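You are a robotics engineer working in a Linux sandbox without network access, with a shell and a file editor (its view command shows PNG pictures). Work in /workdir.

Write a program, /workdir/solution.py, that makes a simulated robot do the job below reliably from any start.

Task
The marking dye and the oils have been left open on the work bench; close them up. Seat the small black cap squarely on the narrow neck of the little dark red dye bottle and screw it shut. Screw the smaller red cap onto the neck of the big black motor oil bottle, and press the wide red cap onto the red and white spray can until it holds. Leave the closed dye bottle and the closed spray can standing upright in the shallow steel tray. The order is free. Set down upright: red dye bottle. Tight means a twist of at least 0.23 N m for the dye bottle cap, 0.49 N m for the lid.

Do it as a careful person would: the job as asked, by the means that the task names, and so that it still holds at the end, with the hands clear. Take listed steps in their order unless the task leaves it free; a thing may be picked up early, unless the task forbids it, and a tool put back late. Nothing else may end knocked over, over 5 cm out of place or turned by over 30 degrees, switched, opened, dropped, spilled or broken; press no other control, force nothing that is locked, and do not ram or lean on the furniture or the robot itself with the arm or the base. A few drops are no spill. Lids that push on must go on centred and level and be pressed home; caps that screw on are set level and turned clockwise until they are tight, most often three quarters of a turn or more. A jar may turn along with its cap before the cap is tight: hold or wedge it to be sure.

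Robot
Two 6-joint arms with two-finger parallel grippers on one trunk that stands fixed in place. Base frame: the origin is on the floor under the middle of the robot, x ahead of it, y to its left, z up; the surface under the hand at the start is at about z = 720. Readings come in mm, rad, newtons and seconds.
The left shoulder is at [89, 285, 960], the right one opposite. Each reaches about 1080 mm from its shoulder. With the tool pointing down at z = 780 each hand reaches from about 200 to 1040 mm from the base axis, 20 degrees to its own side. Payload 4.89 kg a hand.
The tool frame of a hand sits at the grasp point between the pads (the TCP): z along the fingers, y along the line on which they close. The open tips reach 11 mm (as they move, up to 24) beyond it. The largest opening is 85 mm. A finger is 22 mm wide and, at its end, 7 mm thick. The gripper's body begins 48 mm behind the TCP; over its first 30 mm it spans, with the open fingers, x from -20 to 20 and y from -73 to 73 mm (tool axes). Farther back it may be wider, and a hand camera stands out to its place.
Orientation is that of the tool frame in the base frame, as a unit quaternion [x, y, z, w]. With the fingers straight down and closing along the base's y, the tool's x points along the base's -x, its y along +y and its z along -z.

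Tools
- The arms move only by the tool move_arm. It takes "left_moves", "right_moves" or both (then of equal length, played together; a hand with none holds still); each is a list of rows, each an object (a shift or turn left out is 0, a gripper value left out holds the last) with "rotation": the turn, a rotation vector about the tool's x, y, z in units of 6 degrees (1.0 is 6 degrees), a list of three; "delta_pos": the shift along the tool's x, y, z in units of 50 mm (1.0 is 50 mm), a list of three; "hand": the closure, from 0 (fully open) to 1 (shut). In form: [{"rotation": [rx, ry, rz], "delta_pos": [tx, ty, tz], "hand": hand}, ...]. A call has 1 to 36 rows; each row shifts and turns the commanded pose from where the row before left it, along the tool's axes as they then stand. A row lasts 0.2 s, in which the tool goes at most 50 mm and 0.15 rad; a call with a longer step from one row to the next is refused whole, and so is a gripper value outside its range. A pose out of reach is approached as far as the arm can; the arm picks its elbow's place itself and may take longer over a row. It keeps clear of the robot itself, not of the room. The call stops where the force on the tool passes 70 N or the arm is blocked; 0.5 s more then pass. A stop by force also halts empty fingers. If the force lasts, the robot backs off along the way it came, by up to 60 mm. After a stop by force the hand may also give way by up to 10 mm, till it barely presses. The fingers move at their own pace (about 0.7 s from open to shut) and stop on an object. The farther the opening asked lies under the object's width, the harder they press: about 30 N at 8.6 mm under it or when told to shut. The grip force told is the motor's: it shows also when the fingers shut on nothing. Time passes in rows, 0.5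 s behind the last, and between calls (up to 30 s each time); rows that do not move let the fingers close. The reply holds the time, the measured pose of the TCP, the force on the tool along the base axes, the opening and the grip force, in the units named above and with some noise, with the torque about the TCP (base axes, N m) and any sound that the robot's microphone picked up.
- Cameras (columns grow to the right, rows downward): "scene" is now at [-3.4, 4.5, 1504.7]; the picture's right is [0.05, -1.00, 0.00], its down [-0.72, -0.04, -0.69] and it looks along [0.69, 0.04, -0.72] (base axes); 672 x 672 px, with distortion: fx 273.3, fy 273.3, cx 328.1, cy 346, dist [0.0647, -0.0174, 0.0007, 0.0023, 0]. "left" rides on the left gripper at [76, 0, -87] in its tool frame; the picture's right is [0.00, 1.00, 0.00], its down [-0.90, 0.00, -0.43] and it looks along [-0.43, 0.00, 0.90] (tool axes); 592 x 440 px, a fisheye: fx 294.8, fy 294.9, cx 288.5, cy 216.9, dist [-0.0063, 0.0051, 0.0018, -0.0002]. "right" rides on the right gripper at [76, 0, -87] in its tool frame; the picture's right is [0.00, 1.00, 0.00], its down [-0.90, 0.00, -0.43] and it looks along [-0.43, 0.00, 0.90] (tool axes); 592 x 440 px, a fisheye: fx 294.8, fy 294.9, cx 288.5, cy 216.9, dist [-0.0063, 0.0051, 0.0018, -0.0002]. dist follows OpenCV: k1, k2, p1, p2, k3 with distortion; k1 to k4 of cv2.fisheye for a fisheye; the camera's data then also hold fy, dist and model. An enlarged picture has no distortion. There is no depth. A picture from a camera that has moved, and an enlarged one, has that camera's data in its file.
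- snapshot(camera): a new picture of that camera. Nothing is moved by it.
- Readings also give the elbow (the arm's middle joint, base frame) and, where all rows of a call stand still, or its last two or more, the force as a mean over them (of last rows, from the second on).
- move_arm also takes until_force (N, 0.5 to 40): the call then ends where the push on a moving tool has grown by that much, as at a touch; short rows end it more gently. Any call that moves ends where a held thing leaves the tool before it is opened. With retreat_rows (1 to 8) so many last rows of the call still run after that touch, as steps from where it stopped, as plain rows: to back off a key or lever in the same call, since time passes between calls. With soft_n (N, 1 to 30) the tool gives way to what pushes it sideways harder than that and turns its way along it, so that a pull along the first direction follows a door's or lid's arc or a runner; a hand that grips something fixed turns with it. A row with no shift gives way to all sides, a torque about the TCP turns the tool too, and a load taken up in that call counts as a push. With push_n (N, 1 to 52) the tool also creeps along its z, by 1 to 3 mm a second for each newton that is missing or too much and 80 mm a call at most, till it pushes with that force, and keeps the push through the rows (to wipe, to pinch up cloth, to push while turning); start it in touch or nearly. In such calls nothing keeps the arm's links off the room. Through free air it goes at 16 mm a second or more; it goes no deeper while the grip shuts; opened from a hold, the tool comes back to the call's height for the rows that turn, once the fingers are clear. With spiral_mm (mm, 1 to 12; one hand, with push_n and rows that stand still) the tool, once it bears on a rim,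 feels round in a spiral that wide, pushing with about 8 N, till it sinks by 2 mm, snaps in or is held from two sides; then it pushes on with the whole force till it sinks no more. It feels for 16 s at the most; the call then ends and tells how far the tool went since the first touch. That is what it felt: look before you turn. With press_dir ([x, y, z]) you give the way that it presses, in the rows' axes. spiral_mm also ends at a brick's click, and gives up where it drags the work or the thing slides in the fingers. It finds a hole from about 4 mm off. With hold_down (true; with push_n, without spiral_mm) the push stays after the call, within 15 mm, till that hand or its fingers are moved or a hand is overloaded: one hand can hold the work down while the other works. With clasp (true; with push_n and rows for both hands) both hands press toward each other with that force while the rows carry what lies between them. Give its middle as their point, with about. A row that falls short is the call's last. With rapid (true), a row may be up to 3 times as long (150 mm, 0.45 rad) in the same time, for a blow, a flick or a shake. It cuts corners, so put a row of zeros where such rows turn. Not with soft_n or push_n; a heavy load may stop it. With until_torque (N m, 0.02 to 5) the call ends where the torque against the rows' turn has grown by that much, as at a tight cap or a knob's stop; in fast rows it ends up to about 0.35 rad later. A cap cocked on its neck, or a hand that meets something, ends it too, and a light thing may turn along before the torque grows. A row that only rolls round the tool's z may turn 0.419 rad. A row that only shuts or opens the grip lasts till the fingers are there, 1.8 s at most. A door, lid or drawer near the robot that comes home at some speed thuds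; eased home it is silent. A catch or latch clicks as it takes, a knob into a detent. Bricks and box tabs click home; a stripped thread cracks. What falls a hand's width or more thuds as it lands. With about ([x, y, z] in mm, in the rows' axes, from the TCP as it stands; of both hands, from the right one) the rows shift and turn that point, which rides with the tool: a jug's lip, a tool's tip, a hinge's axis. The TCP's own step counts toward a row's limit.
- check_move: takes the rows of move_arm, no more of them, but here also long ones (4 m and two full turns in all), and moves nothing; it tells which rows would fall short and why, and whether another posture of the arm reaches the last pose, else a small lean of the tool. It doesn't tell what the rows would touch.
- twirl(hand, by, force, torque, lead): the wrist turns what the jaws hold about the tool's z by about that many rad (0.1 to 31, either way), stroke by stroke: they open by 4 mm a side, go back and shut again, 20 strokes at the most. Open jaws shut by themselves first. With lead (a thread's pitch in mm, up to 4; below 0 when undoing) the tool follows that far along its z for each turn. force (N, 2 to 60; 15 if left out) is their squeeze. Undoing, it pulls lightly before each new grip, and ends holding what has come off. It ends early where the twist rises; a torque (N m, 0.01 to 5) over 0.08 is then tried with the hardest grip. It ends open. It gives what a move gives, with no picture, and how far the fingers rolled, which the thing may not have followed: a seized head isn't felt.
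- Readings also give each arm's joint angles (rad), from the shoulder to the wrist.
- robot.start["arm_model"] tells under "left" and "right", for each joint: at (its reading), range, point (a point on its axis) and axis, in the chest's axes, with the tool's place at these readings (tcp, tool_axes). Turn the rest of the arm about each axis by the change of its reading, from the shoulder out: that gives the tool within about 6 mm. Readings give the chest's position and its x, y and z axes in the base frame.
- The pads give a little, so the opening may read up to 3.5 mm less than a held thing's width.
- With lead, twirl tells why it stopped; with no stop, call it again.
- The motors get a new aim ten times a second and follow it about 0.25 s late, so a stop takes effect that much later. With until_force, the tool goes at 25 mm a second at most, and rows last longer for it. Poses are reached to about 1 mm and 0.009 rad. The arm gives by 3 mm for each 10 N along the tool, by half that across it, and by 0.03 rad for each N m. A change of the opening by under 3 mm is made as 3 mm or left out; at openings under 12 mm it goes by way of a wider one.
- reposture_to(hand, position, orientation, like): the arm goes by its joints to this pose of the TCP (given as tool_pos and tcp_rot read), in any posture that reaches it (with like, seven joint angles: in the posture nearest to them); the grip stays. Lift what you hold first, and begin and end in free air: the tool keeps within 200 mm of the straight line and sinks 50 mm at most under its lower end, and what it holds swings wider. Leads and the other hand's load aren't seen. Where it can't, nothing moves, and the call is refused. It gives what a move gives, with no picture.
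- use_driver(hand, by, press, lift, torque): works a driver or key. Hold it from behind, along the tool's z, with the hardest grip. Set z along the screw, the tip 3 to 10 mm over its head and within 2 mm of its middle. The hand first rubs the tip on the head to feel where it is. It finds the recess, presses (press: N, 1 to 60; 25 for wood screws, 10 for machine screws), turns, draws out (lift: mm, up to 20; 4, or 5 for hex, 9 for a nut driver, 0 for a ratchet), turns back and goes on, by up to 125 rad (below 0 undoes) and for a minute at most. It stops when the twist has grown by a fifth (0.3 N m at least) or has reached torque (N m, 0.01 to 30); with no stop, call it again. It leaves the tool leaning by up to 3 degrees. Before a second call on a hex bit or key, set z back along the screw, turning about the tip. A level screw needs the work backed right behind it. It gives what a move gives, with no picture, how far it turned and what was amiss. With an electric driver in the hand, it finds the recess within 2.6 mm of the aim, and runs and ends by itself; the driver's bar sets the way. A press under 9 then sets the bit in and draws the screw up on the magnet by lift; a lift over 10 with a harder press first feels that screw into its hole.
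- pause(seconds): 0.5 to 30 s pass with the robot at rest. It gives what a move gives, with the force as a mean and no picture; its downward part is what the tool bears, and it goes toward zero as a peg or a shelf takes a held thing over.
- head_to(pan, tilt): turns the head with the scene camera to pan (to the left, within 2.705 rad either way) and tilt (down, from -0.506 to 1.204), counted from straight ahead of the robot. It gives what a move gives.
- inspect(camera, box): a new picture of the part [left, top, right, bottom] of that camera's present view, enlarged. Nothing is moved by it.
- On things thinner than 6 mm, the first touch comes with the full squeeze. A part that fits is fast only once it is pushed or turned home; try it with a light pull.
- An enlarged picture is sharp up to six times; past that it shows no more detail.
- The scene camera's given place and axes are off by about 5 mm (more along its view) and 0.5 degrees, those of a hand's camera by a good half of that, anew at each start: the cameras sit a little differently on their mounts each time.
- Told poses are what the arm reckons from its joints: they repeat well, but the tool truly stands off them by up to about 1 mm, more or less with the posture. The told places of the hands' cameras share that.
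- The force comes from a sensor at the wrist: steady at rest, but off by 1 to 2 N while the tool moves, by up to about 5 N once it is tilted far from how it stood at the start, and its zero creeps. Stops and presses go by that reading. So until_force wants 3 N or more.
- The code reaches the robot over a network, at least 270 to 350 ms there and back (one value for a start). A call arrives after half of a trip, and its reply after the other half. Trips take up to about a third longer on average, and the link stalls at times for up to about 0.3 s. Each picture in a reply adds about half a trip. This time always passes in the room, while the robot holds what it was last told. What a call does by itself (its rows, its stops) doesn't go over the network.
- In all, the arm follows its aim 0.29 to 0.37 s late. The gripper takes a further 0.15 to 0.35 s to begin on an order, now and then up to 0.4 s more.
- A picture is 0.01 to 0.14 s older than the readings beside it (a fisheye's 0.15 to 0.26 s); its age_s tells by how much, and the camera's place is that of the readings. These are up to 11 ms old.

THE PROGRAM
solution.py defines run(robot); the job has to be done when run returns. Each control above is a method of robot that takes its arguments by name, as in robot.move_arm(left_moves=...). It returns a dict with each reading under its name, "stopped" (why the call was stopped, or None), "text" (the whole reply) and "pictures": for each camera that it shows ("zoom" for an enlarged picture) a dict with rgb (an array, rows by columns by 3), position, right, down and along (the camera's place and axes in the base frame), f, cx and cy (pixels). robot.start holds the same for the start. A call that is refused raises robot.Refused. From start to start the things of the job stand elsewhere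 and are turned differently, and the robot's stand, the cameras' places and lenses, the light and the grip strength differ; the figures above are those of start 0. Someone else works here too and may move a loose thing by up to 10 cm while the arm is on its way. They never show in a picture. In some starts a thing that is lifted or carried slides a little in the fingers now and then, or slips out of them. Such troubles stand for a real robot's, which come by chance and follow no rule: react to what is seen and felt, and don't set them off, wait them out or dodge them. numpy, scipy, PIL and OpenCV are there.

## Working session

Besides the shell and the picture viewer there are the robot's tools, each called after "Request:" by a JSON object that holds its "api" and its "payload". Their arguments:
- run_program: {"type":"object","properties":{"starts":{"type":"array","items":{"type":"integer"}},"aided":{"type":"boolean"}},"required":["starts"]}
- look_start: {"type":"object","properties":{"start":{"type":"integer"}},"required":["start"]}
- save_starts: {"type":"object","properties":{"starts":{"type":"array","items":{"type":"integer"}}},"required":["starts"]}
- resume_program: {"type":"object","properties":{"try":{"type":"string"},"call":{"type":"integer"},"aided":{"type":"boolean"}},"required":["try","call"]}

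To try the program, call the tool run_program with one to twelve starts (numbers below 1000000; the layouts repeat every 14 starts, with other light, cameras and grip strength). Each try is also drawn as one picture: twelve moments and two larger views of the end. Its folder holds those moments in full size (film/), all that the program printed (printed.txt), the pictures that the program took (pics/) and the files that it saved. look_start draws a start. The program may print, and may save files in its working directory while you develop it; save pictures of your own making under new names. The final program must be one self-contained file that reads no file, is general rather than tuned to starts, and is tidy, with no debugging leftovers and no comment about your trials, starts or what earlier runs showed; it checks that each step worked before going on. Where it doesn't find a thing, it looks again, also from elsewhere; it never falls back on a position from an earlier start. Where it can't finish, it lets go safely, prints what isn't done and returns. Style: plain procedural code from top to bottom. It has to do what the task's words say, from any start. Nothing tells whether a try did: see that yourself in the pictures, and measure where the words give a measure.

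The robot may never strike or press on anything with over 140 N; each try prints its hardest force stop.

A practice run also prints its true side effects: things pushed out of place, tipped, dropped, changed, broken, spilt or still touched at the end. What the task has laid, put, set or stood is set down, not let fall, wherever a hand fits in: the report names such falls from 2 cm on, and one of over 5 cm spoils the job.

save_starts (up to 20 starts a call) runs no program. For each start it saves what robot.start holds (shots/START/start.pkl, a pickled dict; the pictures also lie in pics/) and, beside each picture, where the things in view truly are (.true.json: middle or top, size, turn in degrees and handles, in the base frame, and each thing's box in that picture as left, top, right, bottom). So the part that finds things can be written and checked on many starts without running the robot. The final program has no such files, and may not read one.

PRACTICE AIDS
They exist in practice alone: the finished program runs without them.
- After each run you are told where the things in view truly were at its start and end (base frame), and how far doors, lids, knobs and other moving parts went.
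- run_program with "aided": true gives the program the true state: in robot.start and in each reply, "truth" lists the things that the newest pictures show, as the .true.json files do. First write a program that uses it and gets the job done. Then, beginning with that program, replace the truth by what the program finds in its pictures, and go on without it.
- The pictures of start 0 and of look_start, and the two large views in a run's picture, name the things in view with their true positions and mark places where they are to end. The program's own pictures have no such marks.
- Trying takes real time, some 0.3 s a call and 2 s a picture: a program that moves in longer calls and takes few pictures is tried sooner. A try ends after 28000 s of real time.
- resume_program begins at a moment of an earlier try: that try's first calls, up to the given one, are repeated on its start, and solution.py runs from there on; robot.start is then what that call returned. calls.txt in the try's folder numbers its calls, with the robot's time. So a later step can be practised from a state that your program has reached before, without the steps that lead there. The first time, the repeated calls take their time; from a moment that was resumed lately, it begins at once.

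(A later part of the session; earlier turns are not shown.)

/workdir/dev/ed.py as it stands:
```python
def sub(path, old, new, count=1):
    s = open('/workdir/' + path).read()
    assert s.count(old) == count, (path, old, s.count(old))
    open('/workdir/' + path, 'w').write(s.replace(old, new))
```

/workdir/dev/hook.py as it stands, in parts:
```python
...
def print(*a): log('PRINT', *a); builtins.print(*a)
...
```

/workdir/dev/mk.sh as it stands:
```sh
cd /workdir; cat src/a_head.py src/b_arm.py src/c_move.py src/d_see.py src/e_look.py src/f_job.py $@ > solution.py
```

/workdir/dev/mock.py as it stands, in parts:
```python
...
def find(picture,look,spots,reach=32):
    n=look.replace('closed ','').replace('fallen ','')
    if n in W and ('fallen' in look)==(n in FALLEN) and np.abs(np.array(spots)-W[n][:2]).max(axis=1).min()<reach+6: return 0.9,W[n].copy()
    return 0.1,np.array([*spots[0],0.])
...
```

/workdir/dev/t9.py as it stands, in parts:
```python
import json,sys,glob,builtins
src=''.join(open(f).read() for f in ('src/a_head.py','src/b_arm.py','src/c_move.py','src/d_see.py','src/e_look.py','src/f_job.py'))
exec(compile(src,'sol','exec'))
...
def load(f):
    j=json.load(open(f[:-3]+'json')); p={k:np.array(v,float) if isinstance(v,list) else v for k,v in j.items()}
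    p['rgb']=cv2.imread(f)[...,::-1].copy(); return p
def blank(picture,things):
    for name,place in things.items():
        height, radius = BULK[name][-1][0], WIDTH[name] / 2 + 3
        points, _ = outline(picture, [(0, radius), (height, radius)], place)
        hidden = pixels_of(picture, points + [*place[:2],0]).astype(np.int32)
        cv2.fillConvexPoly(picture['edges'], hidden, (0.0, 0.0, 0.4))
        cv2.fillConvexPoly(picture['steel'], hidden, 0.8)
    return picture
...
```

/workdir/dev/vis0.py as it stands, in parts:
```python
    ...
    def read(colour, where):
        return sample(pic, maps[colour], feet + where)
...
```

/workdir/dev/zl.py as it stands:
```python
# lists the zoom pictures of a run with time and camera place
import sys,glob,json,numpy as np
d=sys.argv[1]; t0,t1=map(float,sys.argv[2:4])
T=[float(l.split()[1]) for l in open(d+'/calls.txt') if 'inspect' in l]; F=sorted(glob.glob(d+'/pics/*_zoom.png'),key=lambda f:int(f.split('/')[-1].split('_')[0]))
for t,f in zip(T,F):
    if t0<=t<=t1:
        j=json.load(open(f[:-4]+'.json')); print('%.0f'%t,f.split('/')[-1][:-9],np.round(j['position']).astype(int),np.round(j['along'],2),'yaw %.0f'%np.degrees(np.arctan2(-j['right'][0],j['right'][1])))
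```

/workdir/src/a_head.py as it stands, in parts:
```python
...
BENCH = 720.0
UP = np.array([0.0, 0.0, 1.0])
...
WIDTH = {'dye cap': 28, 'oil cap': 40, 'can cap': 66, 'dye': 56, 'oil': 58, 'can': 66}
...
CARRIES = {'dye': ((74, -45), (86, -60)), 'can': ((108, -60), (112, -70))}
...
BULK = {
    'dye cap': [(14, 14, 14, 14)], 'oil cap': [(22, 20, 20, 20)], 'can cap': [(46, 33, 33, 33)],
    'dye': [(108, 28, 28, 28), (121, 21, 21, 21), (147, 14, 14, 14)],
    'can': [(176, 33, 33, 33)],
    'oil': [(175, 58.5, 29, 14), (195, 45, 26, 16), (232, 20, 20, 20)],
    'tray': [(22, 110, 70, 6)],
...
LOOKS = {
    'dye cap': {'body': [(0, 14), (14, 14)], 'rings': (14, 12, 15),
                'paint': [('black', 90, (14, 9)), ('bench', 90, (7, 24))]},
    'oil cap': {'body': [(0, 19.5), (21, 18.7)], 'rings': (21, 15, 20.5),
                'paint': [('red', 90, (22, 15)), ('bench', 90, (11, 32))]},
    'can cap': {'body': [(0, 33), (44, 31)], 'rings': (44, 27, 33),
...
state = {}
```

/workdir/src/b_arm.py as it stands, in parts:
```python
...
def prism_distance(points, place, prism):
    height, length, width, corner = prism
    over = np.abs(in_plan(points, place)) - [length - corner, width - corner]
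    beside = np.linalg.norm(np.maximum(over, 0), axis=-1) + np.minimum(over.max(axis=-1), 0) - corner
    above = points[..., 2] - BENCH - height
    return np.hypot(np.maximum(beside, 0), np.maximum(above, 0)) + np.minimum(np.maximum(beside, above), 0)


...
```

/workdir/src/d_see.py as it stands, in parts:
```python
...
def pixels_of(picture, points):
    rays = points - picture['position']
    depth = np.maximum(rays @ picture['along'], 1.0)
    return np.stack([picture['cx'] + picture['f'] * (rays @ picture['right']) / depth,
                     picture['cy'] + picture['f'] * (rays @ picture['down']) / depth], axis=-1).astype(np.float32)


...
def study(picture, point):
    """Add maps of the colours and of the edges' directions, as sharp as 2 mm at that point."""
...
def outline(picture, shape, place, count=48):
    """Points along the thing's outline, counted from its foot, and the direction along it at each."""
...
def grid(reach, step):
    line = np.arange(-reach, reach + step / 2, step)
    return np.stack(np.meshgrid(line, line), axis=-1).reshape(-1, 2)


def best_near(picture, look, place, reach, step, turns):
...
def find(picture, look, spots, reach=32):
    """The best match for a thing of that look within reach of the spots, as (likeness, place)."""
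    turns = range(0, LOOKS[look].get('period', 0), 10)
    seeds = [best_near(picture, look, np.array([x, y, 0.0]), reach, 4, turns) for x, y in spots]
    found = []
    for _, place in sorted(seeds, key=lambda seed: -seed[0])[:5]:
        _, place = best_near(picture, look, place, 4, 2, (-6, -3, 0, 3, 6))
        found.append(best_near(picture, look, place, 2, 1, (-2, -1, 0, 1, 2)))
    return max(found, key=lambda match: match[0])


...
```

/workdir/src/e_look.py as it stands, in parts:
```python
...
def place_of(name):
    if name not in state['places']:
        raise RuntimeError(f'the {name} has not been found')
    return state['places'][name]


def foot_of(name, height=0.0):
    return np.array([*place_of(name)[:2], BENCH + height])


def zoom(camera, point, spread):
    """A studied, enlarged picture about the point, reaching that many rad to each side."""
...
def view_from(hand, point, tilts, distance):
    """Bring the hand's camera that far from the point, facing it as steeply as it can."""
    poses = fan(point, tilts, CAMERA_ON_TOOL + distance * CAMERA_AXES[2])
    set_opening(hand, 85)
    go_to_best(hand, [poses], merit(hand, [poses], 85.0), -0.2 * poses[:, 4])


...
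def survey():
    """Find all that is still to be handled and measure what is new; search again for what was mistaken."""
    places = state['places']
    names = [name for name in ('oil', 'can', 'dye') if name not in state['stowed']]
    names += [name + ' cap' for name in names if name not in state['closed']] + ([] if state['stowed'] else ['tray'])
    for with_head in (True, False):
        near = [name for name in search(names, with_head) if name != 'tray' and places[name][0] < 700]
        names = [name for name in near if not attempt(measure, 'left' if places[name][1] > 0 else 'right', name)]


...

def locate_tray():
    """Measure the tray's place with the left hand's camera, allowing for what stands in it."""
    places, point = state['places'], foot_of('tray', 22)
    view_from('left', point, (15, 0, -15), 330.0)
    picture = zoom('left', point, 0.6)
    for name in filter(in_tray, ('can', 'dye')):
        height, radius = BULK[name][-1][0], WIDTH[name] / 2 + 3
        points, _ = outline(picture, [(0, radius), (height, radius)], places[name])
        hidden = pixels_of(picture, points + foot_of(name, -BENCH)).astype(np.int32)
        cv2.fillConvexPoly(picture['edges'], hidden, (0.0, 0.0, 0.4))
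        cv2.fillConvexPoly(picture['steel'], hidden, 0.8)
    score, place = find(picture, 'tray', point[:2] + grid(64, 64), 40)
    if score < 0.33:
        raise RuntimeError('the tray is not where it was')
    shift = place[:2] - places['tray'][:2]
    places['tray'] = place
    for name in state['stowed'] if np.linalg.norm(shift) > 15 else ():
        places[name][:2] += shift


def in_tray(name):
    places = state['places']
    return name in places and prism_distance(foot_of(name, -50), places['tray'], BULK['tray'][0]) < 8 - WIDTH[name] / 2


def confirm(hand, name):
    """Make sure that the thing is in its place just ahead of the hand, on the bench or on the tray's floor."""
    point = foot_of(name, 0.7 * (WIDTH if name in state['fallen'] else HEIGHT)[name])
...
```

View /tmp/m3.png

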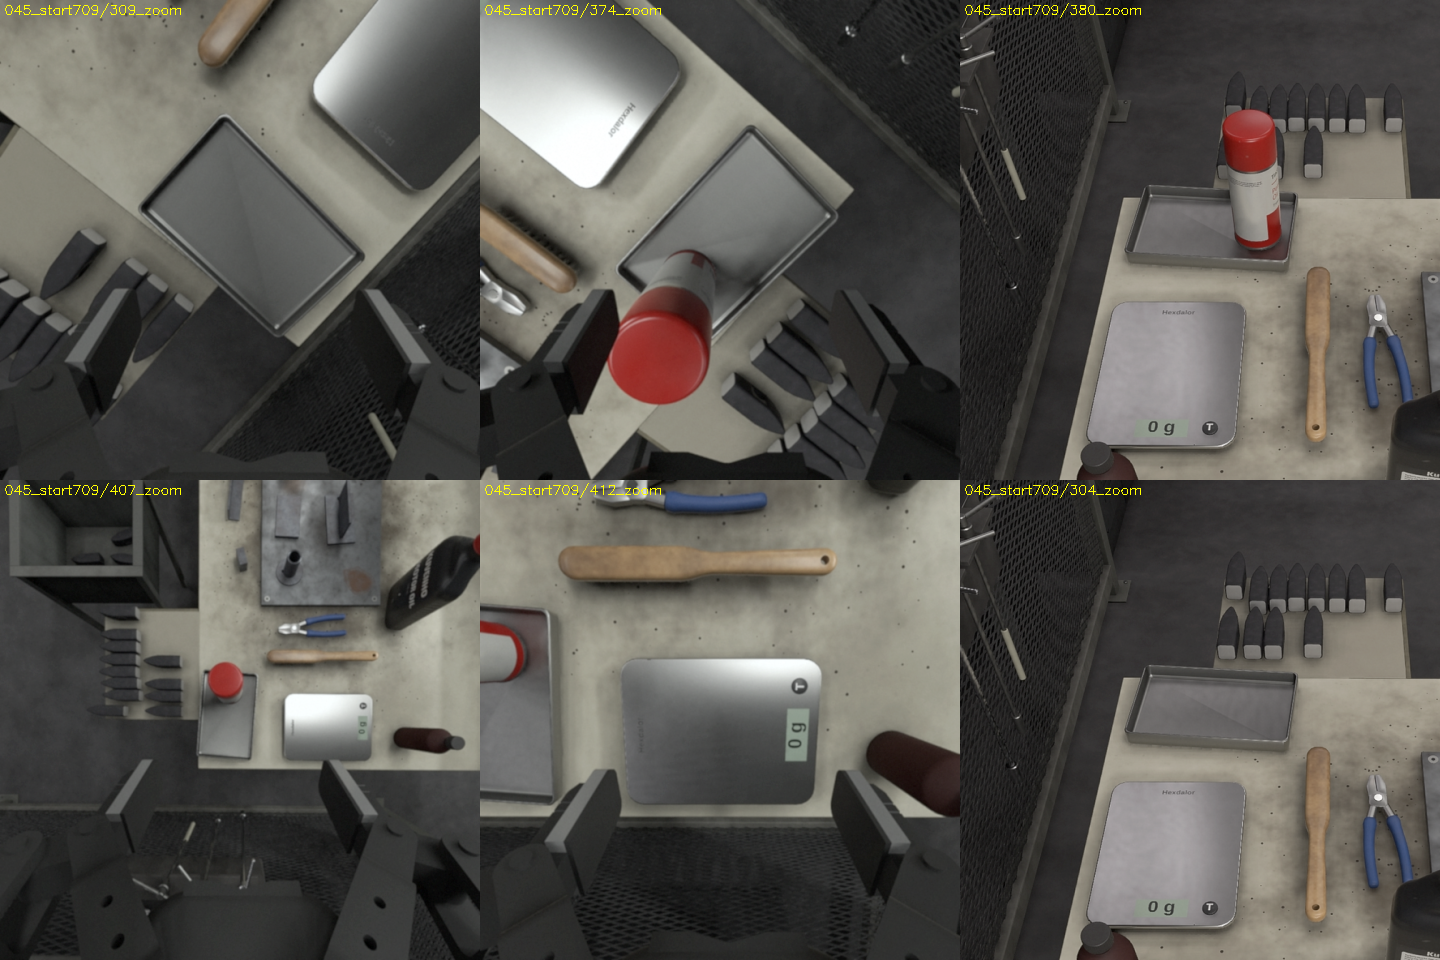

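```bash
cd /workdir && cat > dev/t10.py <<'E'
exec(open('dev/t9.py').read().split("if __name__")[0])
import time,pickle
def truth(s,name):
    for k in range(s%14,34,14):
        for t in json.load(open(f'shots/{k}/pics/000_scene.true.json'))['things']:
            if t['name']==name: return np.array([*t['centre'][:2],t['yaw']])
def find2(picture, look, spots, reach, dturn):
    turns = range(0, LOOKS[look].get('period', 0), dturn)
    seeds = [best_near(picture, look, np.array([x, y, 0.0]), reach, 4, turns) for x, y in spots]
    found = []
    for _, place in sorted(seeds, key=lambda seed: -seed[0])[:5]:
        _, place = best_near(picture, look, place, 4, 2, (-6, -3, 0, 3, 6))
        found.append(best_near(picture, look, place, 2, 1, (-2, -1, 0, 1, 2)))
    return max(found, key=lambda match: match[0])
def tray_views(d):
    s=int(d.split('start')[1]); T=truth(s,'steel parts tray'); pt=np.array([*T[:2],742.])
    for f in sorted(glob.glob(d+'/pics/*_zoom.png'),key=lambda f:int(f.split('/')[-1].split('_')[0])):
        j=json.load(open(f[:-3]+'json')); pos,al=np.array(j['position']),np.array(j['along'])
        if np.linalg.norm(pos+330*al-pt)<60 and abs(np.linalg.norm(pos-pt)-330)<20: yield s,f,T,pt
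def contents(p,T):
    u=np.array([np.cos(np.radians(T[2])),np.sin(np.radians(T[2]))]); th={}
    lv=dict(p,position=p['position']-4*UP)
    for n in ('can','dye'):
        sc,pl=find(lv,'closed '+n,[T[:2]+58*u,T[:2]-58*u],24)
        if sc>0.33: th[n]=pl
    return th
if __name__=='__main__':
    part=int(sys.argv[1]); out=[]
    for d in (sorted(glob.glob('runs/04[0125]_start*')))[part::2]:
        if d.endswith('709'): continue
        for s,f,T,pt in tray_views(d):
            p=study(load(f),pt); th=contents(p,T); blank(p,th)
            tr=best_near(p,'tray',T,6,1,(-2,-1,0,1,2)); sp=tr[1][:2]+[-3,1]+grid(64,64)
            r=[find2(p,'tray',sp,40,dt) for dt in (10,5)]
            e=[np.linalg.norm(x[1][:2]-T[:2]) for x in r]
            out.append((f,th,tr[0],e,[x[0] for x in r]))
            if max(e)>7 or tr[0]<0.55: print(f[5:],s%14,list(th),'true %.2f'%tr[0],'err',np.round(e),np.array([x[0] for x in r]),flush=True)
    pickle.dump(out,open(f'/tmp/t10_{part}.pkl','wb')); print(len(out))
E
(OMP_NUM_THREADS=1 timeout 500 python dev/t10.py 0 > /tmp/o0.txt 2>&1 &); time OMP_NUM_THREADS=1 timeout 500 python dev/t10.py 1; sleep 15; cat /tmp/o0.txt
```

```text
040_start205/pics/450_zoom.png 9 ['can'] true 0.68 err [22.  2.] [0.58 0.68]
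040_start207/pics/512_zoom.png 11 ['can', 'dye'] true 0.49 err [5. 5.] [0.49 0.49]
041_start226/pics/440_zoom.png 2 [] true 0.43 err [ 4. 24.] [0.43 0.45]
041_start233/pics/382_zoom.png 9 ['can'] true 0.70 err [21.  5.] [0.61 0.71]
041_start233/pics/450_zoom.png 9 ['can'] true 0.68 err [17.  3.] [0.61 0.68]
041_start233/pics/509_zoom.png 9 ['can', 'dye'] true 0.58 err [12.  1.] [0.54 0.58]
042_start34521/pics/497_zoom.png 11 ['can', 'dye'] true 0.55 err [1. 2.] [0.54 0.54]
042_start4517/pics/424_zoom.png 9 ['can'] true 0.70 err [22.  3.] [0.6 0.7]
042_start4517/pics/492_zoom.png 9 ['can'] true 0.68 err [19.  1.] [0.61 0.68]
042_start4517/pics/551_zoom.png 9 ['can', 'dye'] true 0.58 err [14.  1.] [0.55 0.58]
97
041_start227/pics/314_zoom.png 3 [] true 0.81 err [7. 7.] [0.82 0.82]
041_start227/pics/450_zoom.png 3 ['can'] true 0.67 err [7. 7.] [0.67 0.67]
041_start227/pics/511_zoom.png 3 ['can', 'dye'] true 0.57 err [9. 9.] [0.57 0.57]
041_start235/pics/545_zoom.png 11 ['can', 'dye'] true 0.50 err [6. 6.] [0.5 0.5]
042_start6843/pics/546_zoom.png 11 ['can', 'dye'] true 0.52 err [3. 6.] [0.51 0.52]
042_start8069/pics/456_zoom.png 5 ['can'] true 0.72 err [8. 8.] [0.72 0.72]
042_start8069/pics/522_zoom.png 5 ['can'] true 0.70 err [7. 7.] [0.72 0.72]
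045_start702/pics/377_zoom.png 2 ['can'] true 0.73 err [5. 9.] [0.72 0.73]
101
real	2m48.829s
user	2m44.633s
sys	0m1.627s
```

```bash
cd /workdir && cat > dev/t11.py <<'E'
exec(open('dev/t10.py').read().split("if __name__=='__main__':\n    part")[0])
LOOKS['scale']={'body':[(0,108,83,16),(18,110,85,16)],'rims':[(18,110,85,16)],'period':180,'paint':[('steel',90,(18,80,55,6))]}
def near(p,look,pl):
    return find2(p,look,[pl[:2]],24,5)[0]
def pics(d):
    return sorted(glob.glob(d+'/pics/*_zoom.png'),key=lambda f:int(f.split('/')[-1].split('_')[0]))
part=int(sys.argv[1]); R=[]
for d in (sorted(glob.glob('runs/04[0125]_start*'))+sorted(glob.glob('runs/03[467]_start*')))[part::2]:
    s=int(d.split('start')[1]); T=truth(s,'steel parts tray'); S=truth(s,'bench scale')
    f=pics(d)[1]; p=study(load(f),np.array([850.,180,720]))
    t=find2(p,'tray',[T[:2]],32,5); c=find2(p,'tray',[S[:2]+[0,24],S[:2]-[0,24]],32,5)
    R.append((s%14,t[0],near(p,'scale',t[1]),c[0],near(p,'scale',c[1]),S[0]))
R=np.array(R); print('head: layout, tray@tray scale@tray | tray@scale scale@scale, scale x')
print('min',R.min(0)); print('max',R.max(0)); print('margins',(R[:,1]-R[:,2]).min(),(R[:,4]-R[:,3]).min(),(R[:,1]-R[:,3]).min())
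for r in R[np.argsort(R[:,1]-R[:,3])[:4]]: print(r)
if part==0:
  for f in pics('runs/045_start709'):
    j=json.load(open(f[:-3]+'json')); x,y,z=j['position']
    if j['along'][2]<-0.95 and 500<x<900 and z>1000:
        p=study(load(f),np.array([700,170,742.])); c=find2(p,'tray',[(589,170),(589,210)],32,5); print(f[-12:],np.round([x,y,z]),'%.2f %.2f'%(c[0],near(p,'scale',c[1])))
else:
  Q=[]
  for f,th,*_ in pickle.load(open('/tmp/t10_0.pkl','rb'))+pickle.load(open('/tmp/t10_1.pkl','rb')):
    s=int(f.split('start')[1].split('/')[0]); T=truth(s,'steel parts tray'); p=blank(study(load(f),np.array([*T[:2],742.])),th)
    t=best_near(p,'tray',T,6,1,(-2,-1,0,1,2)); Q.append((len(th),t[0],near(p,'scale',t[1])))
  Q=np.array(Q)
  for n in range(3): q=Q[Q[:,0]==n]; print(n,len(q),'tray',np.sort(q[:,1])[:3],'scale max',q[:,2].max(),'margin',np.sort(q[:,1]-q[:,2])[:3])
E
(OMP_NUM_THREADS=1 timeout 500 python dev/t11.py 0 > /tmp/o0.txt 2>&1 &); time OMP_NUM_THREADS=1 timeout 500 python dev/t11.py 1; sleep 3; cat /tmp/o0.txt
```

```text
head: layout, tray@tray scale@tray | tray@scale scale@scale, scale x
min [  0.     0.57   0.28   0.17   0.17 505.  ]
max [ 13.     0.79   0.68   0.45   0.72 751.  ]
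margins 0.032869932685007264 -0.02198671130090535 0.22844396095027947
[  5.     0.57   0.41   0.34   0.67 608.  ]
[ 11.     0.63   0.36   0.4    0.55 657.  ]
[  9.     0.7    0.58   0.45   0.72 589.  ]
[  9.     0.71   0.58   0.45   0.69 589.  ]
0 59 tray [0.43 0.72 0.74] scale max 0.6956871161016509 margin [0.09 0.11 0.17]
1 92 tray [0.61 0.61 0.62] scale max 0.6452111798264406 margin [0.05 0.05 0.08]
2 47 tray [0.49 0.5  0.52] scale max 0.5683917826036341 margin [0.02 0.03 0.04]
head: layout, tray@tray scale@tray | tray@scale scale@scale, scale x
min [  0.     0.6    0.34   0.16   0.16 505.  ]
max [ 13.     0.79   0.67   0.46   0.71 751.  ]
margins 0.03998488079549278 -0.0792644832745854 0.24995610036973853
[ 11.     0.6    0.34   0.35   0.51 657.  ]
[ 11.     0.67   0.36   0.4    0.62 657.  ]
[  7.     0.74   0.54   0.44   0.66 648.  ]
[ 10.     0.77   0.5    0.46   0.39 594.  ]
309_zoom.png [ 812.  122. 1066.] 0.16 0.15
374_zoom.png [ 802.  208. 1067.] 0.24 0.22
407_zoom.png [ 810.  176. 1301.] 0.56 0.64
412_zoom.png [ 586.  114. 1068.] 0.49 0.44
506_zoom.png [ 811.  174. 1298.] 0.56 0.62
511_zoom.png [ 585.  113. 1067.] 0.49 0.64
605_zoom.png [ 809.  172. 1300.] 0.55 0.60
610_zoom.png [ 585.  114. 1066.] 0.48 0.44
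703_zoom.png [ 810.  173. 1299.] 0.56 0.66
708_zoom.png [ 585.  114. 1068.] 0.50 0.44
800_zoom.png [ 809.  172. 1301.] 0.54 0.63
805_zoom.png [ 586.  114. 1066.] 0.48 0.43
897_zoom.png [ 810.  176. 1299.] 0.54 0.60
902_zoom.png [ 587.  115. 1067.] 0.49 0.64
994_zoom.png [ 810.  174. 1299.] 0.53 0.62
999_zoom.png [ 586.  113. 1068.] 0.48 0.64
097_zoom.png [ 809.  174. 1299.] 0.57 0.64
181_zoom.png [ 809.  174. 1301.] 0.57 0.65
186_zoom.png [ 586.  114. 1067.] 0.47 0.43
275_zoom.png [ 809.  174. 1301.] 0.56 0.61
280_zoom.png [ 586.  113. 1067.] 0.49 0.45
370_zoom.png [ 810.  174. 1299.] 0.55 0.60
375_zoom.png [ 587.  113. 1067.] 0.48 0.44
431_zoom.png [ 578.  278. 1068.] 0.39 0.60
real	0m47.071s
user	0m45.692s
sys	0m0.796s
```

```bash
cd /workdir && python - <<'E'
import sys; sys.path.insert(0,'dev')
from ed import sub
sub('src/d_see.py',"turns = range(0, LOOKS[look].get('period', 0), 10)","turns = range(0, LOOKS[look].get('period', 0), 4)")
sub('src/e_look.py',"""    names += [name + ' cap' for name in names if name not in state['closed']] + ([] if state['stowed'] else ['tray'])
""","""    names += [name + ' cap' for name in names if name not in state['closed']] + ([] if 'tray' in places else ['tray'])
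""")
s=open('src/e_look.py').read()
a=s.index('def locate_tray():'); b=s.index('def in_tray(')
new='''def locate_tray():
    """Measure the tray's place with the left hand's camera, allowing for what stands in it.

    An empty tray has to match closely, since the bench scale has much the same outline.
    """
    places, point = state['places'], foot_of('tray', 22)
    view_from('left', point, (15, 0, -15), 330.0)
    picture = zoom('left', point, 0.6)
    load = [name for name in CARRIES if in_tray(name, -WIDTH[name])]
    for name in load:
        height, radius = BULK[name][-1][0], WIDTH[name] / 2 + 3
        points, _ = outline(picture, [(0, radius), (height, radius)], places[name])
        hidden = pixels_of(picture, points + foot_of(name, -BENCH)).astype(np.int32)
        cv2.fillConvexPoly(picture['edges'], hidden, (0.0, 0.0, 0.4))
        cv2.fillConvexPoly(picture['steel'], hidden, 0.8)
    score, place = find(picture, 'tray', point[:2] + grid(64, 64), 40)
    if score < (0.33 if load else 0.58):
        if not load:
            del places['tray']
        raise RuntimeError('the tray is not where it was')
    shift = place[:2] - places['tray'][:2]
    places['tray'] = place
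    for name in state['stowed'] if np.linalg.norm(shift) > 15 else ():
        places[name][:2] += shift


'''
s=s[:a]+new+s[b:]
open('src/e_look.py','w').write(s)
sub('src/e_look.py','''def in_tray(name):
    places = state['places']
    return name in places and prism_distance(foot_of(name, -50), places['tray'], BULK['tray'][0]) < 8 - WIDTH[name] / 2
''','''def in_tray(name, slack=8.0):
    """Whether the thing stands within the tray's rim, give or take the slack."""
    if name not in state['places']:
        return False
    return prism_distance(foot_of(name, -50), place_of('tray'), BULK['tray'][0]) + WIDTH[name] / 2 < slack
''')
sub('src/e_look.py',"in_tray(name, -WIDTH[name])","in_tray(name, 50.0)")
E
cat > dev/t12.py <<'E'
exec(open('dev/t10.py').read().split("if __name__=='__main__':\n    part")[0])
def find3(picture, look, spots, reach, turns):
    seeds = [best_near(picture, look, np.array([x, y, 0.0]), reach, 4, turns) for x, y in spots]
    found = []
    for _, place in sorted(seeds, key=lambda seed: -seed[0])[:5]:
        _, place = best_near(picture, look, place, 4, 2, (-6, -3, 0, 3, 6))
        found.append(best_near(picture, look, place, 2, 1, (-2, -1, 0, 1, 2)))
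    return max(found, key=lambda match: match[0])
part=int(sys.argv[1]); rng=np.random.default_rng(part); E=[]
for f,th,*_ in pickle.load(open(f'/tmp/t10_{part}.pkl','rb')):
    if not th: continue
    s=int(f.split('start')[1].split('/')[0]); T=truth(s,'steel parts tray'); p=blank(study(load(f),np.array([*T[:2],742.])),th)
    t=best_near(p,'tray',T,10,1,(-2,-1,0,1,2))[1]; sp=t[:2]+rng.uniform(-8,8,2)+grid(64,64)
    e=[np.linalg.norm(find3(p,'tray',sp,40,t[2]+st/2+np.arange(0,180,st))[1][:2]-t[:2]) for st in (10,4)]
    E.append(e)
E=np.array(E); print(len(E),'misses over 6 mm at the worst phase: step 10:',(E[:,0]>6).sum(),' step 4:',(E[:,1]>6).sum(),E[:,1].max())
E
(OMP_NUM_THREADS=1 timeout 500 python dev/t12.py 0 > /tmp/o0.txt 2>&1 &); time OMP_NUM_THREADS=1 timeout 500 python dev/t12.py 1; sleep 10; cat /tmp/o0.txt; python dev/zl.py runs/045_start713 500 800 | cut -c1-70; awk '$2>600 && $2<700' runs/045_start713/calls.txt | tr '\n' ';'
```

```text
67 misses over 6 mm at the worst phase: step 10: 6  step 4: 0 3.2515841228957245
72 misses over 6 mm at the worst phase: step 10: 4  step 4: 4 10.08003879531752
505 331 [ 467 -105 1073] [ 0.07  0.42 -0.9 ] yaw 80
514 334 [ 465 -104 1073] [-0.08 -0.42 -0.9 ] yaw -100
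527 342 [ 375 -261  846] [ 0.5   0.86 -0.08] yaw 60
536 346 [ 406 -208  811] [ 0.5   0.86 -0.08] yaw 60
540 349 [ 406 -208  825] [ 0.5   0.86 -0.08] yaw 60
544 352 [ 405 -208  841] [ 0.5   0.86 -0.08] yaw 60
548 355 [ 406 -207  855] [ 0.5   0.86 -0.08] yaw 60
552 358 [ 406 -207  869] [ 0.5   0.86 -0.07] yaw 60
556 362 [ 406 -208  886] [ 0.5   0.86 -0.08] yaw 60
560 365 [ 406 -207  901] [ 0.5   0.86 -0.08] yaw 60
564 368 [ 406 -208  915] [ 0.5   0.86 -0.08] yaw 60
568 371 [ 405 -208  930] [ 0.5   0.86 -0.08] yaw 60
609 397 [ -11    0 1494] [ 0.58  0.   -0.81] yaw -180
609 398 [ -11    0 1494] [ 0.58  0.   -0.81] yaw -180
616 403 [ 911  243 1066] [-0.03 -0.18 -0.98] yaw -100
627 411 [ 467 -103 1072] [-0.08 -0.43 -0.9 ] yaw -100
636 414 [ 466 -104 1072] [ 0.07  0.43 -0.9 ] yaw 80
642 419 [ 375 -260  845] [ 0.5   0.86 -0.08] yaw 60
651 423 [ 406 -207  810] [ 0.5   0.86 -0.08] yaw 60
655 427 [ 406 -207  825] [ 0.5   0.86 -0.08] yaw 60
659 430 [ 405 -208  840] [ 0.5   0.86 -0.08] yaw 60
663 433 [ 407 -208  854] [ 0.49  0.87 -0.07] yaw 60
667 436 [ 406 -207  869] [ 0.5   0.86 -0.08] yaw 60
671 439 [ 406 -208  886] [ 0.5   0.86 -0.09] yaw 60
675 442 [ 406 -208  900] [ 0.49  0.87 -0.08] yaw 60
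679 445 [ 405 -207  915] [ 0.5   0.86 -0.08] yaw 60
684 448 [ 406 -208  930] [ 0.5   0.86 -0.08] yaw 60
705 459 [803  73 815] [ 0.86  0.5  -0.08] yaw 30
709 462 [751  43 852] [ 0.86  0.5  -0.09] yaw 30
721 468 [ 955  159 1067] [-0.15  0.09 -0.98] yaw 150
729 471 [ -11    0 1494] [ 0.58  0.   -0.81] yaw -180
738 478 [ 262  187 1048] [ 0.38  0.21 -0.9 ] yaw 30
747 481 [ 262  186 1048] [-0.38 -0.22 -0.9 ] yaw -150
758 485 [ 225  118 1008] [ 0.21  0.38 -0.9 ] yaw 60
350 600.8 s move_arm;351 602.0 s move_arm;352 602.4 s check_move;353 608.3 s move_arm;354 608.6 s inspect;355 609.3 s inspect;356 610.7 s move_arm;357 611.1 s check_move;358 611.4 s check_move;359 616.0 s move_arm;360 616.3 s inspect;361 619.7 s move_arm;362 620.1 s check_move;363 620.4 s check_move;364 624.8 s move_arm;365 625.1 s check_move;366 626.2 s move_arm;367 626.7 s inspect;368 627.4 s check_move;369 635.3 s move_arm;370 635.6 s inspect;371 637.3 s check_move;372 637.7 s check_move;373 638.0 s check_move;374 642.1 s move_arm;375 642.5 s inspect;376 647.1 s move_arm;377 649.1 s move_arm;378 650.5 s pause;379 650.9 s inspect;380 653.2 s move_arm;381 654.6 s pause;382 655.0 s inspect;383 657.1 s move_arm;384 658.5 s pause;385 658.8 s inspect;386 661.3 s move_arm;387 662.7 s pause;388 663.0 s inspect;389 665.2 s move_arm;390 666.7 s pause;391 667.0 s inspect;392 669.6 s move_arm;393 671.0 s pause;394 671.4 s inspect;395 673.6 s move_arm;396 675.0 s pause;397 675.3 s inspect;398 677.7 s move_arm;399 679.1 s pause;400 679.4 s inspect;401 681.9 s move_arm;402 683.3 s pause;403 683.6 s inspect;404 684.2 s check_move;405 684.6 s check_move;406 684.9 s check_move;407 685.3 s check_move;408 685.6 s check_move;409 693.7 s move_arm;410 695.2 s move_arm;411 696.7 s pause;
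real	2m26.058s
user	2m19.676s
sys	0m1.973s
```

```bash
cd /workdir && ls && diff -r src dev/old/src_045 | head -120
```

```text
dev
pics
runs
shots
solution.py
src
start0
diff -r src/d_see.py dev/old/src_045/d_see.py
123c123
<     turns = range(0, LOOKS[look].get('period', 0), 4)
---
>     turns = range(0, LOOKS[look].get('period', 0), 10)
diff -r src/e_look.py dev/old/src_045/e_look.py
86c86
<     names += [name + ' cap' for name in names if name not in state['closed']] + ([] if 'tray' in places else ['tray'])
---
>     names += [name + ' cap' for name in names if name not in state['closed']] + ([] if state['stowed'] else ['tray'])
163,166c163
<     """Measure the tray's place with the left hand's camera, allowing for what stands in it.
< 
<     An empty tray has to match closely, since the bench scale has much the same outline.
<     """
---
>     """Measure the tray's place with the left hand's camera, allowing for what stands in it."""
170,171c167
<     load = [name for name in CARRIES if in_tray(name, 50.0)]
<     for name in load:
---
>     for name in filter(in_tray, ('can', 'dye')):
178,180c174
<     if score < (0.33 if load else 0.58):
<         if not load:
<             del places['tray']
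---
>     if score < 0.33:
188,192c182,184
< def in_tray(name, slack=8.0):
<     """Whether the thing stands within the tray's rim, give or take the slack."""
<     if name not in state['places']:
<         return False
<     return prism_distance(foot_of(name, -50), place_of('tray'), BULK['tray'][0]) + WIDTH[name] / 2 < slack
---
> def in_tray(name):
>     places = state['places']
>     return name in places and prism_distance(foot_of(name, -50), places['tray'], BULK['tray'][0]) < 8 - WIDTH[name] / 2
```

```bash
cd /workdir && sh dev/mk.sh && wc -l solution.py && awk 'length>120' solution.py | wc -l && python -m pyflakes solution.py 2>/dev/null; sed -n 70,200p src/e_look.py
```

```text
1391 solution.py
0
            matches = [(*find(picture, look, spots), look) for look in looks if look in LOOKS]
            score, place, look = max(matches, key=lambda match: match[0])
            if score > sure:
                places[name] = place
                state['fallen'] = state['fallen'] | {name} if 'fallen' in look else state['fallen'] - {name}
                missing.remove(name)
                new.append(name)
        if not missing:
            break
    return new


def survey():
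    """Find all that is still to be handled and measure what is new; search again for what was mistaken."""
    places = state['places']
    names = [name for name in ('oil', 'can', 'dye') if name not in state['stowed']]
    names += [name + ' cap' for name in names if name not in state['closed']] + ([] if 'tray' in places else ['tray'])
    for with_head in (True, False):
        near = [name for name in search(names, with_head) if name != 'tray' and places[name][0] < 700]
        names = [name for name in near if not attempt(measure, 'left' if places[name][1] > 0 else 'right', name)]


def poses_above(hand, name, load):
    """Poses at three heights that have the hand's camera straight above the thing, with their gaps."""
    poses = np.vstack([fan(foot_of(name, HEIGHT[name] + height), [0], CAMERA_ON_TOOL) for height in (190, 260, 340)])
    return poses, merit(hand, [poses], float(reading(hand, 'gripper_width')), (), load)


def locate(hand, name, load=()):
    """Measure the thing's place from straight above, and again with the hand turned round.

    The error in the camera's mount turns with the hand and so drops out.
    """
    look = look_of(name)
    for _ in range(4):
        top = foot_of(name, WIDTH[name] if name in state['fallen'] else LOOKS[look]['rings'][0])
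        poses, gaps = poses_above(hand, name, load)
        apart = np.abs(poses[:, None] - poses)
        first, second = np.nonzero((apart[..., 2] < 1) & (np.abs(apart[..., 3] - 135) <= 45))
        cost = 0.05 * (poses[first, 2] - apart[first, second, 3])
        seen, turns = [], []
        for pose in go_to_best(hand, [poses[first], poses[second]], np.minimum(gaps[first], gaps[second]), cost, load):
            travel(hand, pose, load)
            picture = zoom(hand, top, 0.42)
            score, place = find(picture, look, [top[:2]], 24)
            if score < 0.3:
                score, place = find(picture, look, top[:2] + grid(48, 48), 24)
                if score < 0.45:
                    raise RuntimeError(f'the {name} is not where it was')
            state['places'][name] = place = place if name in state['fallen'] else centre_of_rings(picture, look, place)
            if np.linalg.norm(place[:2] - top[:2]) > 20:
                break
            seen.append(place[0] + 1j * place[1])
            turns.append(np.exp(1j * np.radians(pose[3])))
        else:
            centre = (seen[0] * turns[1] - seen[1] * turns[0]) / (turns[1] - turns[0])
            place[:2] = centre.real, centre.imag
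            if np.linalg.norm(place[:2] - top[:2]) < 12:
                return
    raise RuntimeError(f'the {name} could not be measured')


def look_down(hand, name, load=()):
    """One picture from straight above the thing, and its best match there, as (picture, likeness, place)."""
    poses, gaps = poses_above(hand, name, load)
    go_to_best(hand, [poses], gaps, 0.05 * poses[:, 2], load)
    picture = zoom(hand, foot_of(name, LOOKS[name]['rings'][0]), 0.42)
    return (picture, *find(picture, name, [place_of(name)[:2]], 24))


def is_still_there(hand, name, load):
    _, score, place = look_down(hand, name, load)
    return score > 0.3 and np.linalg.norm((place - place_of(name))[:2]) < 10


def is_upturned(hand, cap):
    """Whether the cap shows its open side from above: a bright rim round a shaded inner wall."""
    picture, score, place = look_down(hand, cap)
    rings = level_rings(HEIGHT[cap], np.linspace(0.7, 0.94, 13) * WIDTH[cap] / 2)
    pixels = pixels_of(picture, rings + [*centre_of_rings(picture, cap, place)[:2], 0.0])
    shades = np.log(np.median(sample(picture['rgb'].astype(np.float32), pixels)[..., 0], axis=1) + 2)
    return score > 0.3 and shades[-3:].mean() - shades[:7].mean() > 0.09


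def measure(hand, name):
    """Clear the way and locate the thing with that hand, or with the other if it stands far over on its side."""
    looker = hand if SIDE[hand] * foot_of(name)[1] > -200 else OTHER[hand]
    park(OTHER[looker])
    locate(looker, name)
    park(OTHER[hand])


def locate_tray():
    """Measure the tray's place with the left hand's camera, allowing for what stands in it.

    An empty tray has to match closely, since the bench scale has much the same outline.
    """
    places, point = state['places'], foot_of('tray', 22)
    view_from('left', point, (15, 0, -15), 330.0)
    picture = zoom('left', point, 0.6)
    load = [name for name in CARRIES if in_tray(name, 50.0)]
    for name in load:
        height, radius = BULK[name][-1][0], WIDTH[name] / 2 + 3
        points, _ = outline(picture, [(0, radius), (height, radius)], places[name])
        hidden = pixels_of(picture, points + foot_of(name, -BENCH)).astype(np.int32)
        cv2.fillConvexPoly(picture['edges'], hidden, (0.0, 0.0, 0.4))
        cv2.fillConvexPoly(picture['steel'], hidden, 0.8)
    score, place = find(picture, 'tray', point[:2] + grid(64, 64), 40)
    if score < (0.33 if load else 0.58):
        if not load:
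            del places['tray']
        raise RuntimeError('the tray is not where it was')
    shift = place[:2] - places['tray'][:2]
    places['tray'] = place
    for name in state['stowed'] if np.linalg.norm(shift) > 15 else ():
        places[name][:2] += shift


def in_tray(name, slack=8.0):
    """Whether the thing stands within the tray's rim, give or take the slack."""
    if name not in state['places']:
        return False
    return prism_distance(foot_of(name, -50), place_of('tray'), BULK['tray'][0]) + WIDTH[name] / 2 < slack


def confirm(hand, name):
    """Make sure that the thing is in its place just ahead of the hand, on the bench or on the tray's floor."""
    point = foot_of(name, 0.7 * (WIDTH if name in state['fallen'] else HEIGHT)[name])
    picture = zoom(hand, point, 0.7)
    levels = [dict(picture, position=picture['position'] - floor * UP) for floor in (-3.0, 0.0, TRAY_FLOOR, 7.0)]
    if max(find(level, look_of(name), [point[:2]], 4)[0] for level in levels) < 0.3:
```

```bash
cd /workdir && OMP_NUM_THREADS=1 timeout 500 python dev/mock.py 9 13 4 2>&1 | tail -20
```

```text
9  ok ['g25', 'r0', 'g25', 'r0', 'g25', 'l-0', 'g25', 'l-60/112', '[z956 gap36 n2]', 'g25', 'dye l/100', 'g25', 'l-45/79', '[z923 gap49 n2]', 'g25', 'oil l/280'] sim 758 calls 250 cpu 11
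13  ok ['g25', 'r0', 'g25', 'l0', 'g4', 'l-7', 'g25', 'l-60/112', '[z956 gap18 n2]', 'g25', 'dye r/50', 'g25', 'l-45/79', '[z923 gap15 n2]', 'g25', 'oil l/280'] sim 780 calls 263 cpu 12
4  ok ['g25', 'r-7', 'g25', 'l-0', 'g25', 'l-0', 'g25', 'r-60/112', '[z1130 gap19 n3]', 'g25', 'aside', 'g25', 'l-60/112', '[z956 gap34 n2]', 'g25', 'dye l/100', 'g25', 'l-45/79', '[z923 gap53 n2]', 'g25', 'oil l/280'] sim 837 calls 280 cpu 27
```

```bash
cd /workdir && grep -n "'tray'" solution.py | head -40; grep -n "def place_of" -A8 solution.py; sed -n '/^def run/,$p' solution.py
```

```text
43:    'tray': [(22, 110, 70, 6)],
72:    'tray': {'body': [(0, 106, 66, 6), (22, 109, 69, 6)], 'rims': [(22, 109, 69, 6)], 'period': 180,
620:        for name in [name for name in missing if name != 'tray' or spots[0][0] > 600]:
621:            sure = 0.5 if name == 'tray' else 0.4
644:    names += [name + ' cap' for name in names if name not in state['closed']] + ([] if 'tray' in places else ['tray'])
646:        near = [name for name in search(names, with_head) if name != 'tray' and places[name][0] < 700]
725:    places, point = state['places'], foot_of('tray', 22)
735:    score, place = find(picture, 'tray', point[:2] + grid(64, 64), 40)
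738:            del places['tray']
740:    shift = place[:2] - places['tray'][:2]
741:    places['tray'] = place
750:    return prism_distance(foot_of(name, -50), place_of('tray'), BULK['tray'][0]) + WIDTH[name] / 2 < slack
1070:    stages, spared = [raised(poses, LIFT), poses, backed(poses, 35.0), backed(poses, 70.0)], ['tray', grip['name']]
1180:    other, places, yaw = 'dye' if name == 'can' else 'can', state['places'], np.radians(place_of('tray')[2])
1181:    ends = [foot_of('tray', TRAY_FLOOR) + 58.0 * end * np.array([np.cos(yaw), np.sin(yaw), 0.0]) for end in (-1, 1)]
1224:    return stages, merit(hand, stages, 85.0, [name, 'tray'], alone=True)
1357:    feet = np.array([place for name, place in state['places'].items() if name != 'tray'])
567:def place_of(name):
568-    if name not in state['places']:
569-        raise RuntimeError(f'the {name} has not been found')
570-    return state['places'][name]
571-
572-
573-def foot_of(name, height=0.0):
574-    return np.array([*place_of(name)[:2], BENCH + height])
575-
def run(robot):
    state.update(robot=robot, reply=robot.start, places={}, bare=[], held=None)
    state.update(closed=set(), stowed=set(), fallen=set(), dropped=set())
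    call('head_to', pan=0.0, tilt=0.95)
    state['lenses'] = {**robot.start['pictures'], 'scene': call('snapshot', camera='scene')['pictures']['scene']}
    steps = [('press the cap on the spray can', put_cap_on, 'can'),
             ('set the cap on the oil bottle', put_cap_on, 'oil'),
             ('set the cap on the dye bottle', put_cap_on, 'dye'),
             ('stand the spray can in the tray', stand_in_tray, 'can'),
             ('screw the dye bottle shut', screw_tight, 'dye'),
             ('stand the dye bottle in the tray', stand_in_tray, 'dye'),
             ('screw the oil bottle shut', screw_tight, 'oil')]
    given_up = set()
    for words, step, name in steps:
        if name in given_up or not persevere(step, name):
            given_up.add(name)
            print('Not done:', words)
    attempt(recover)
```

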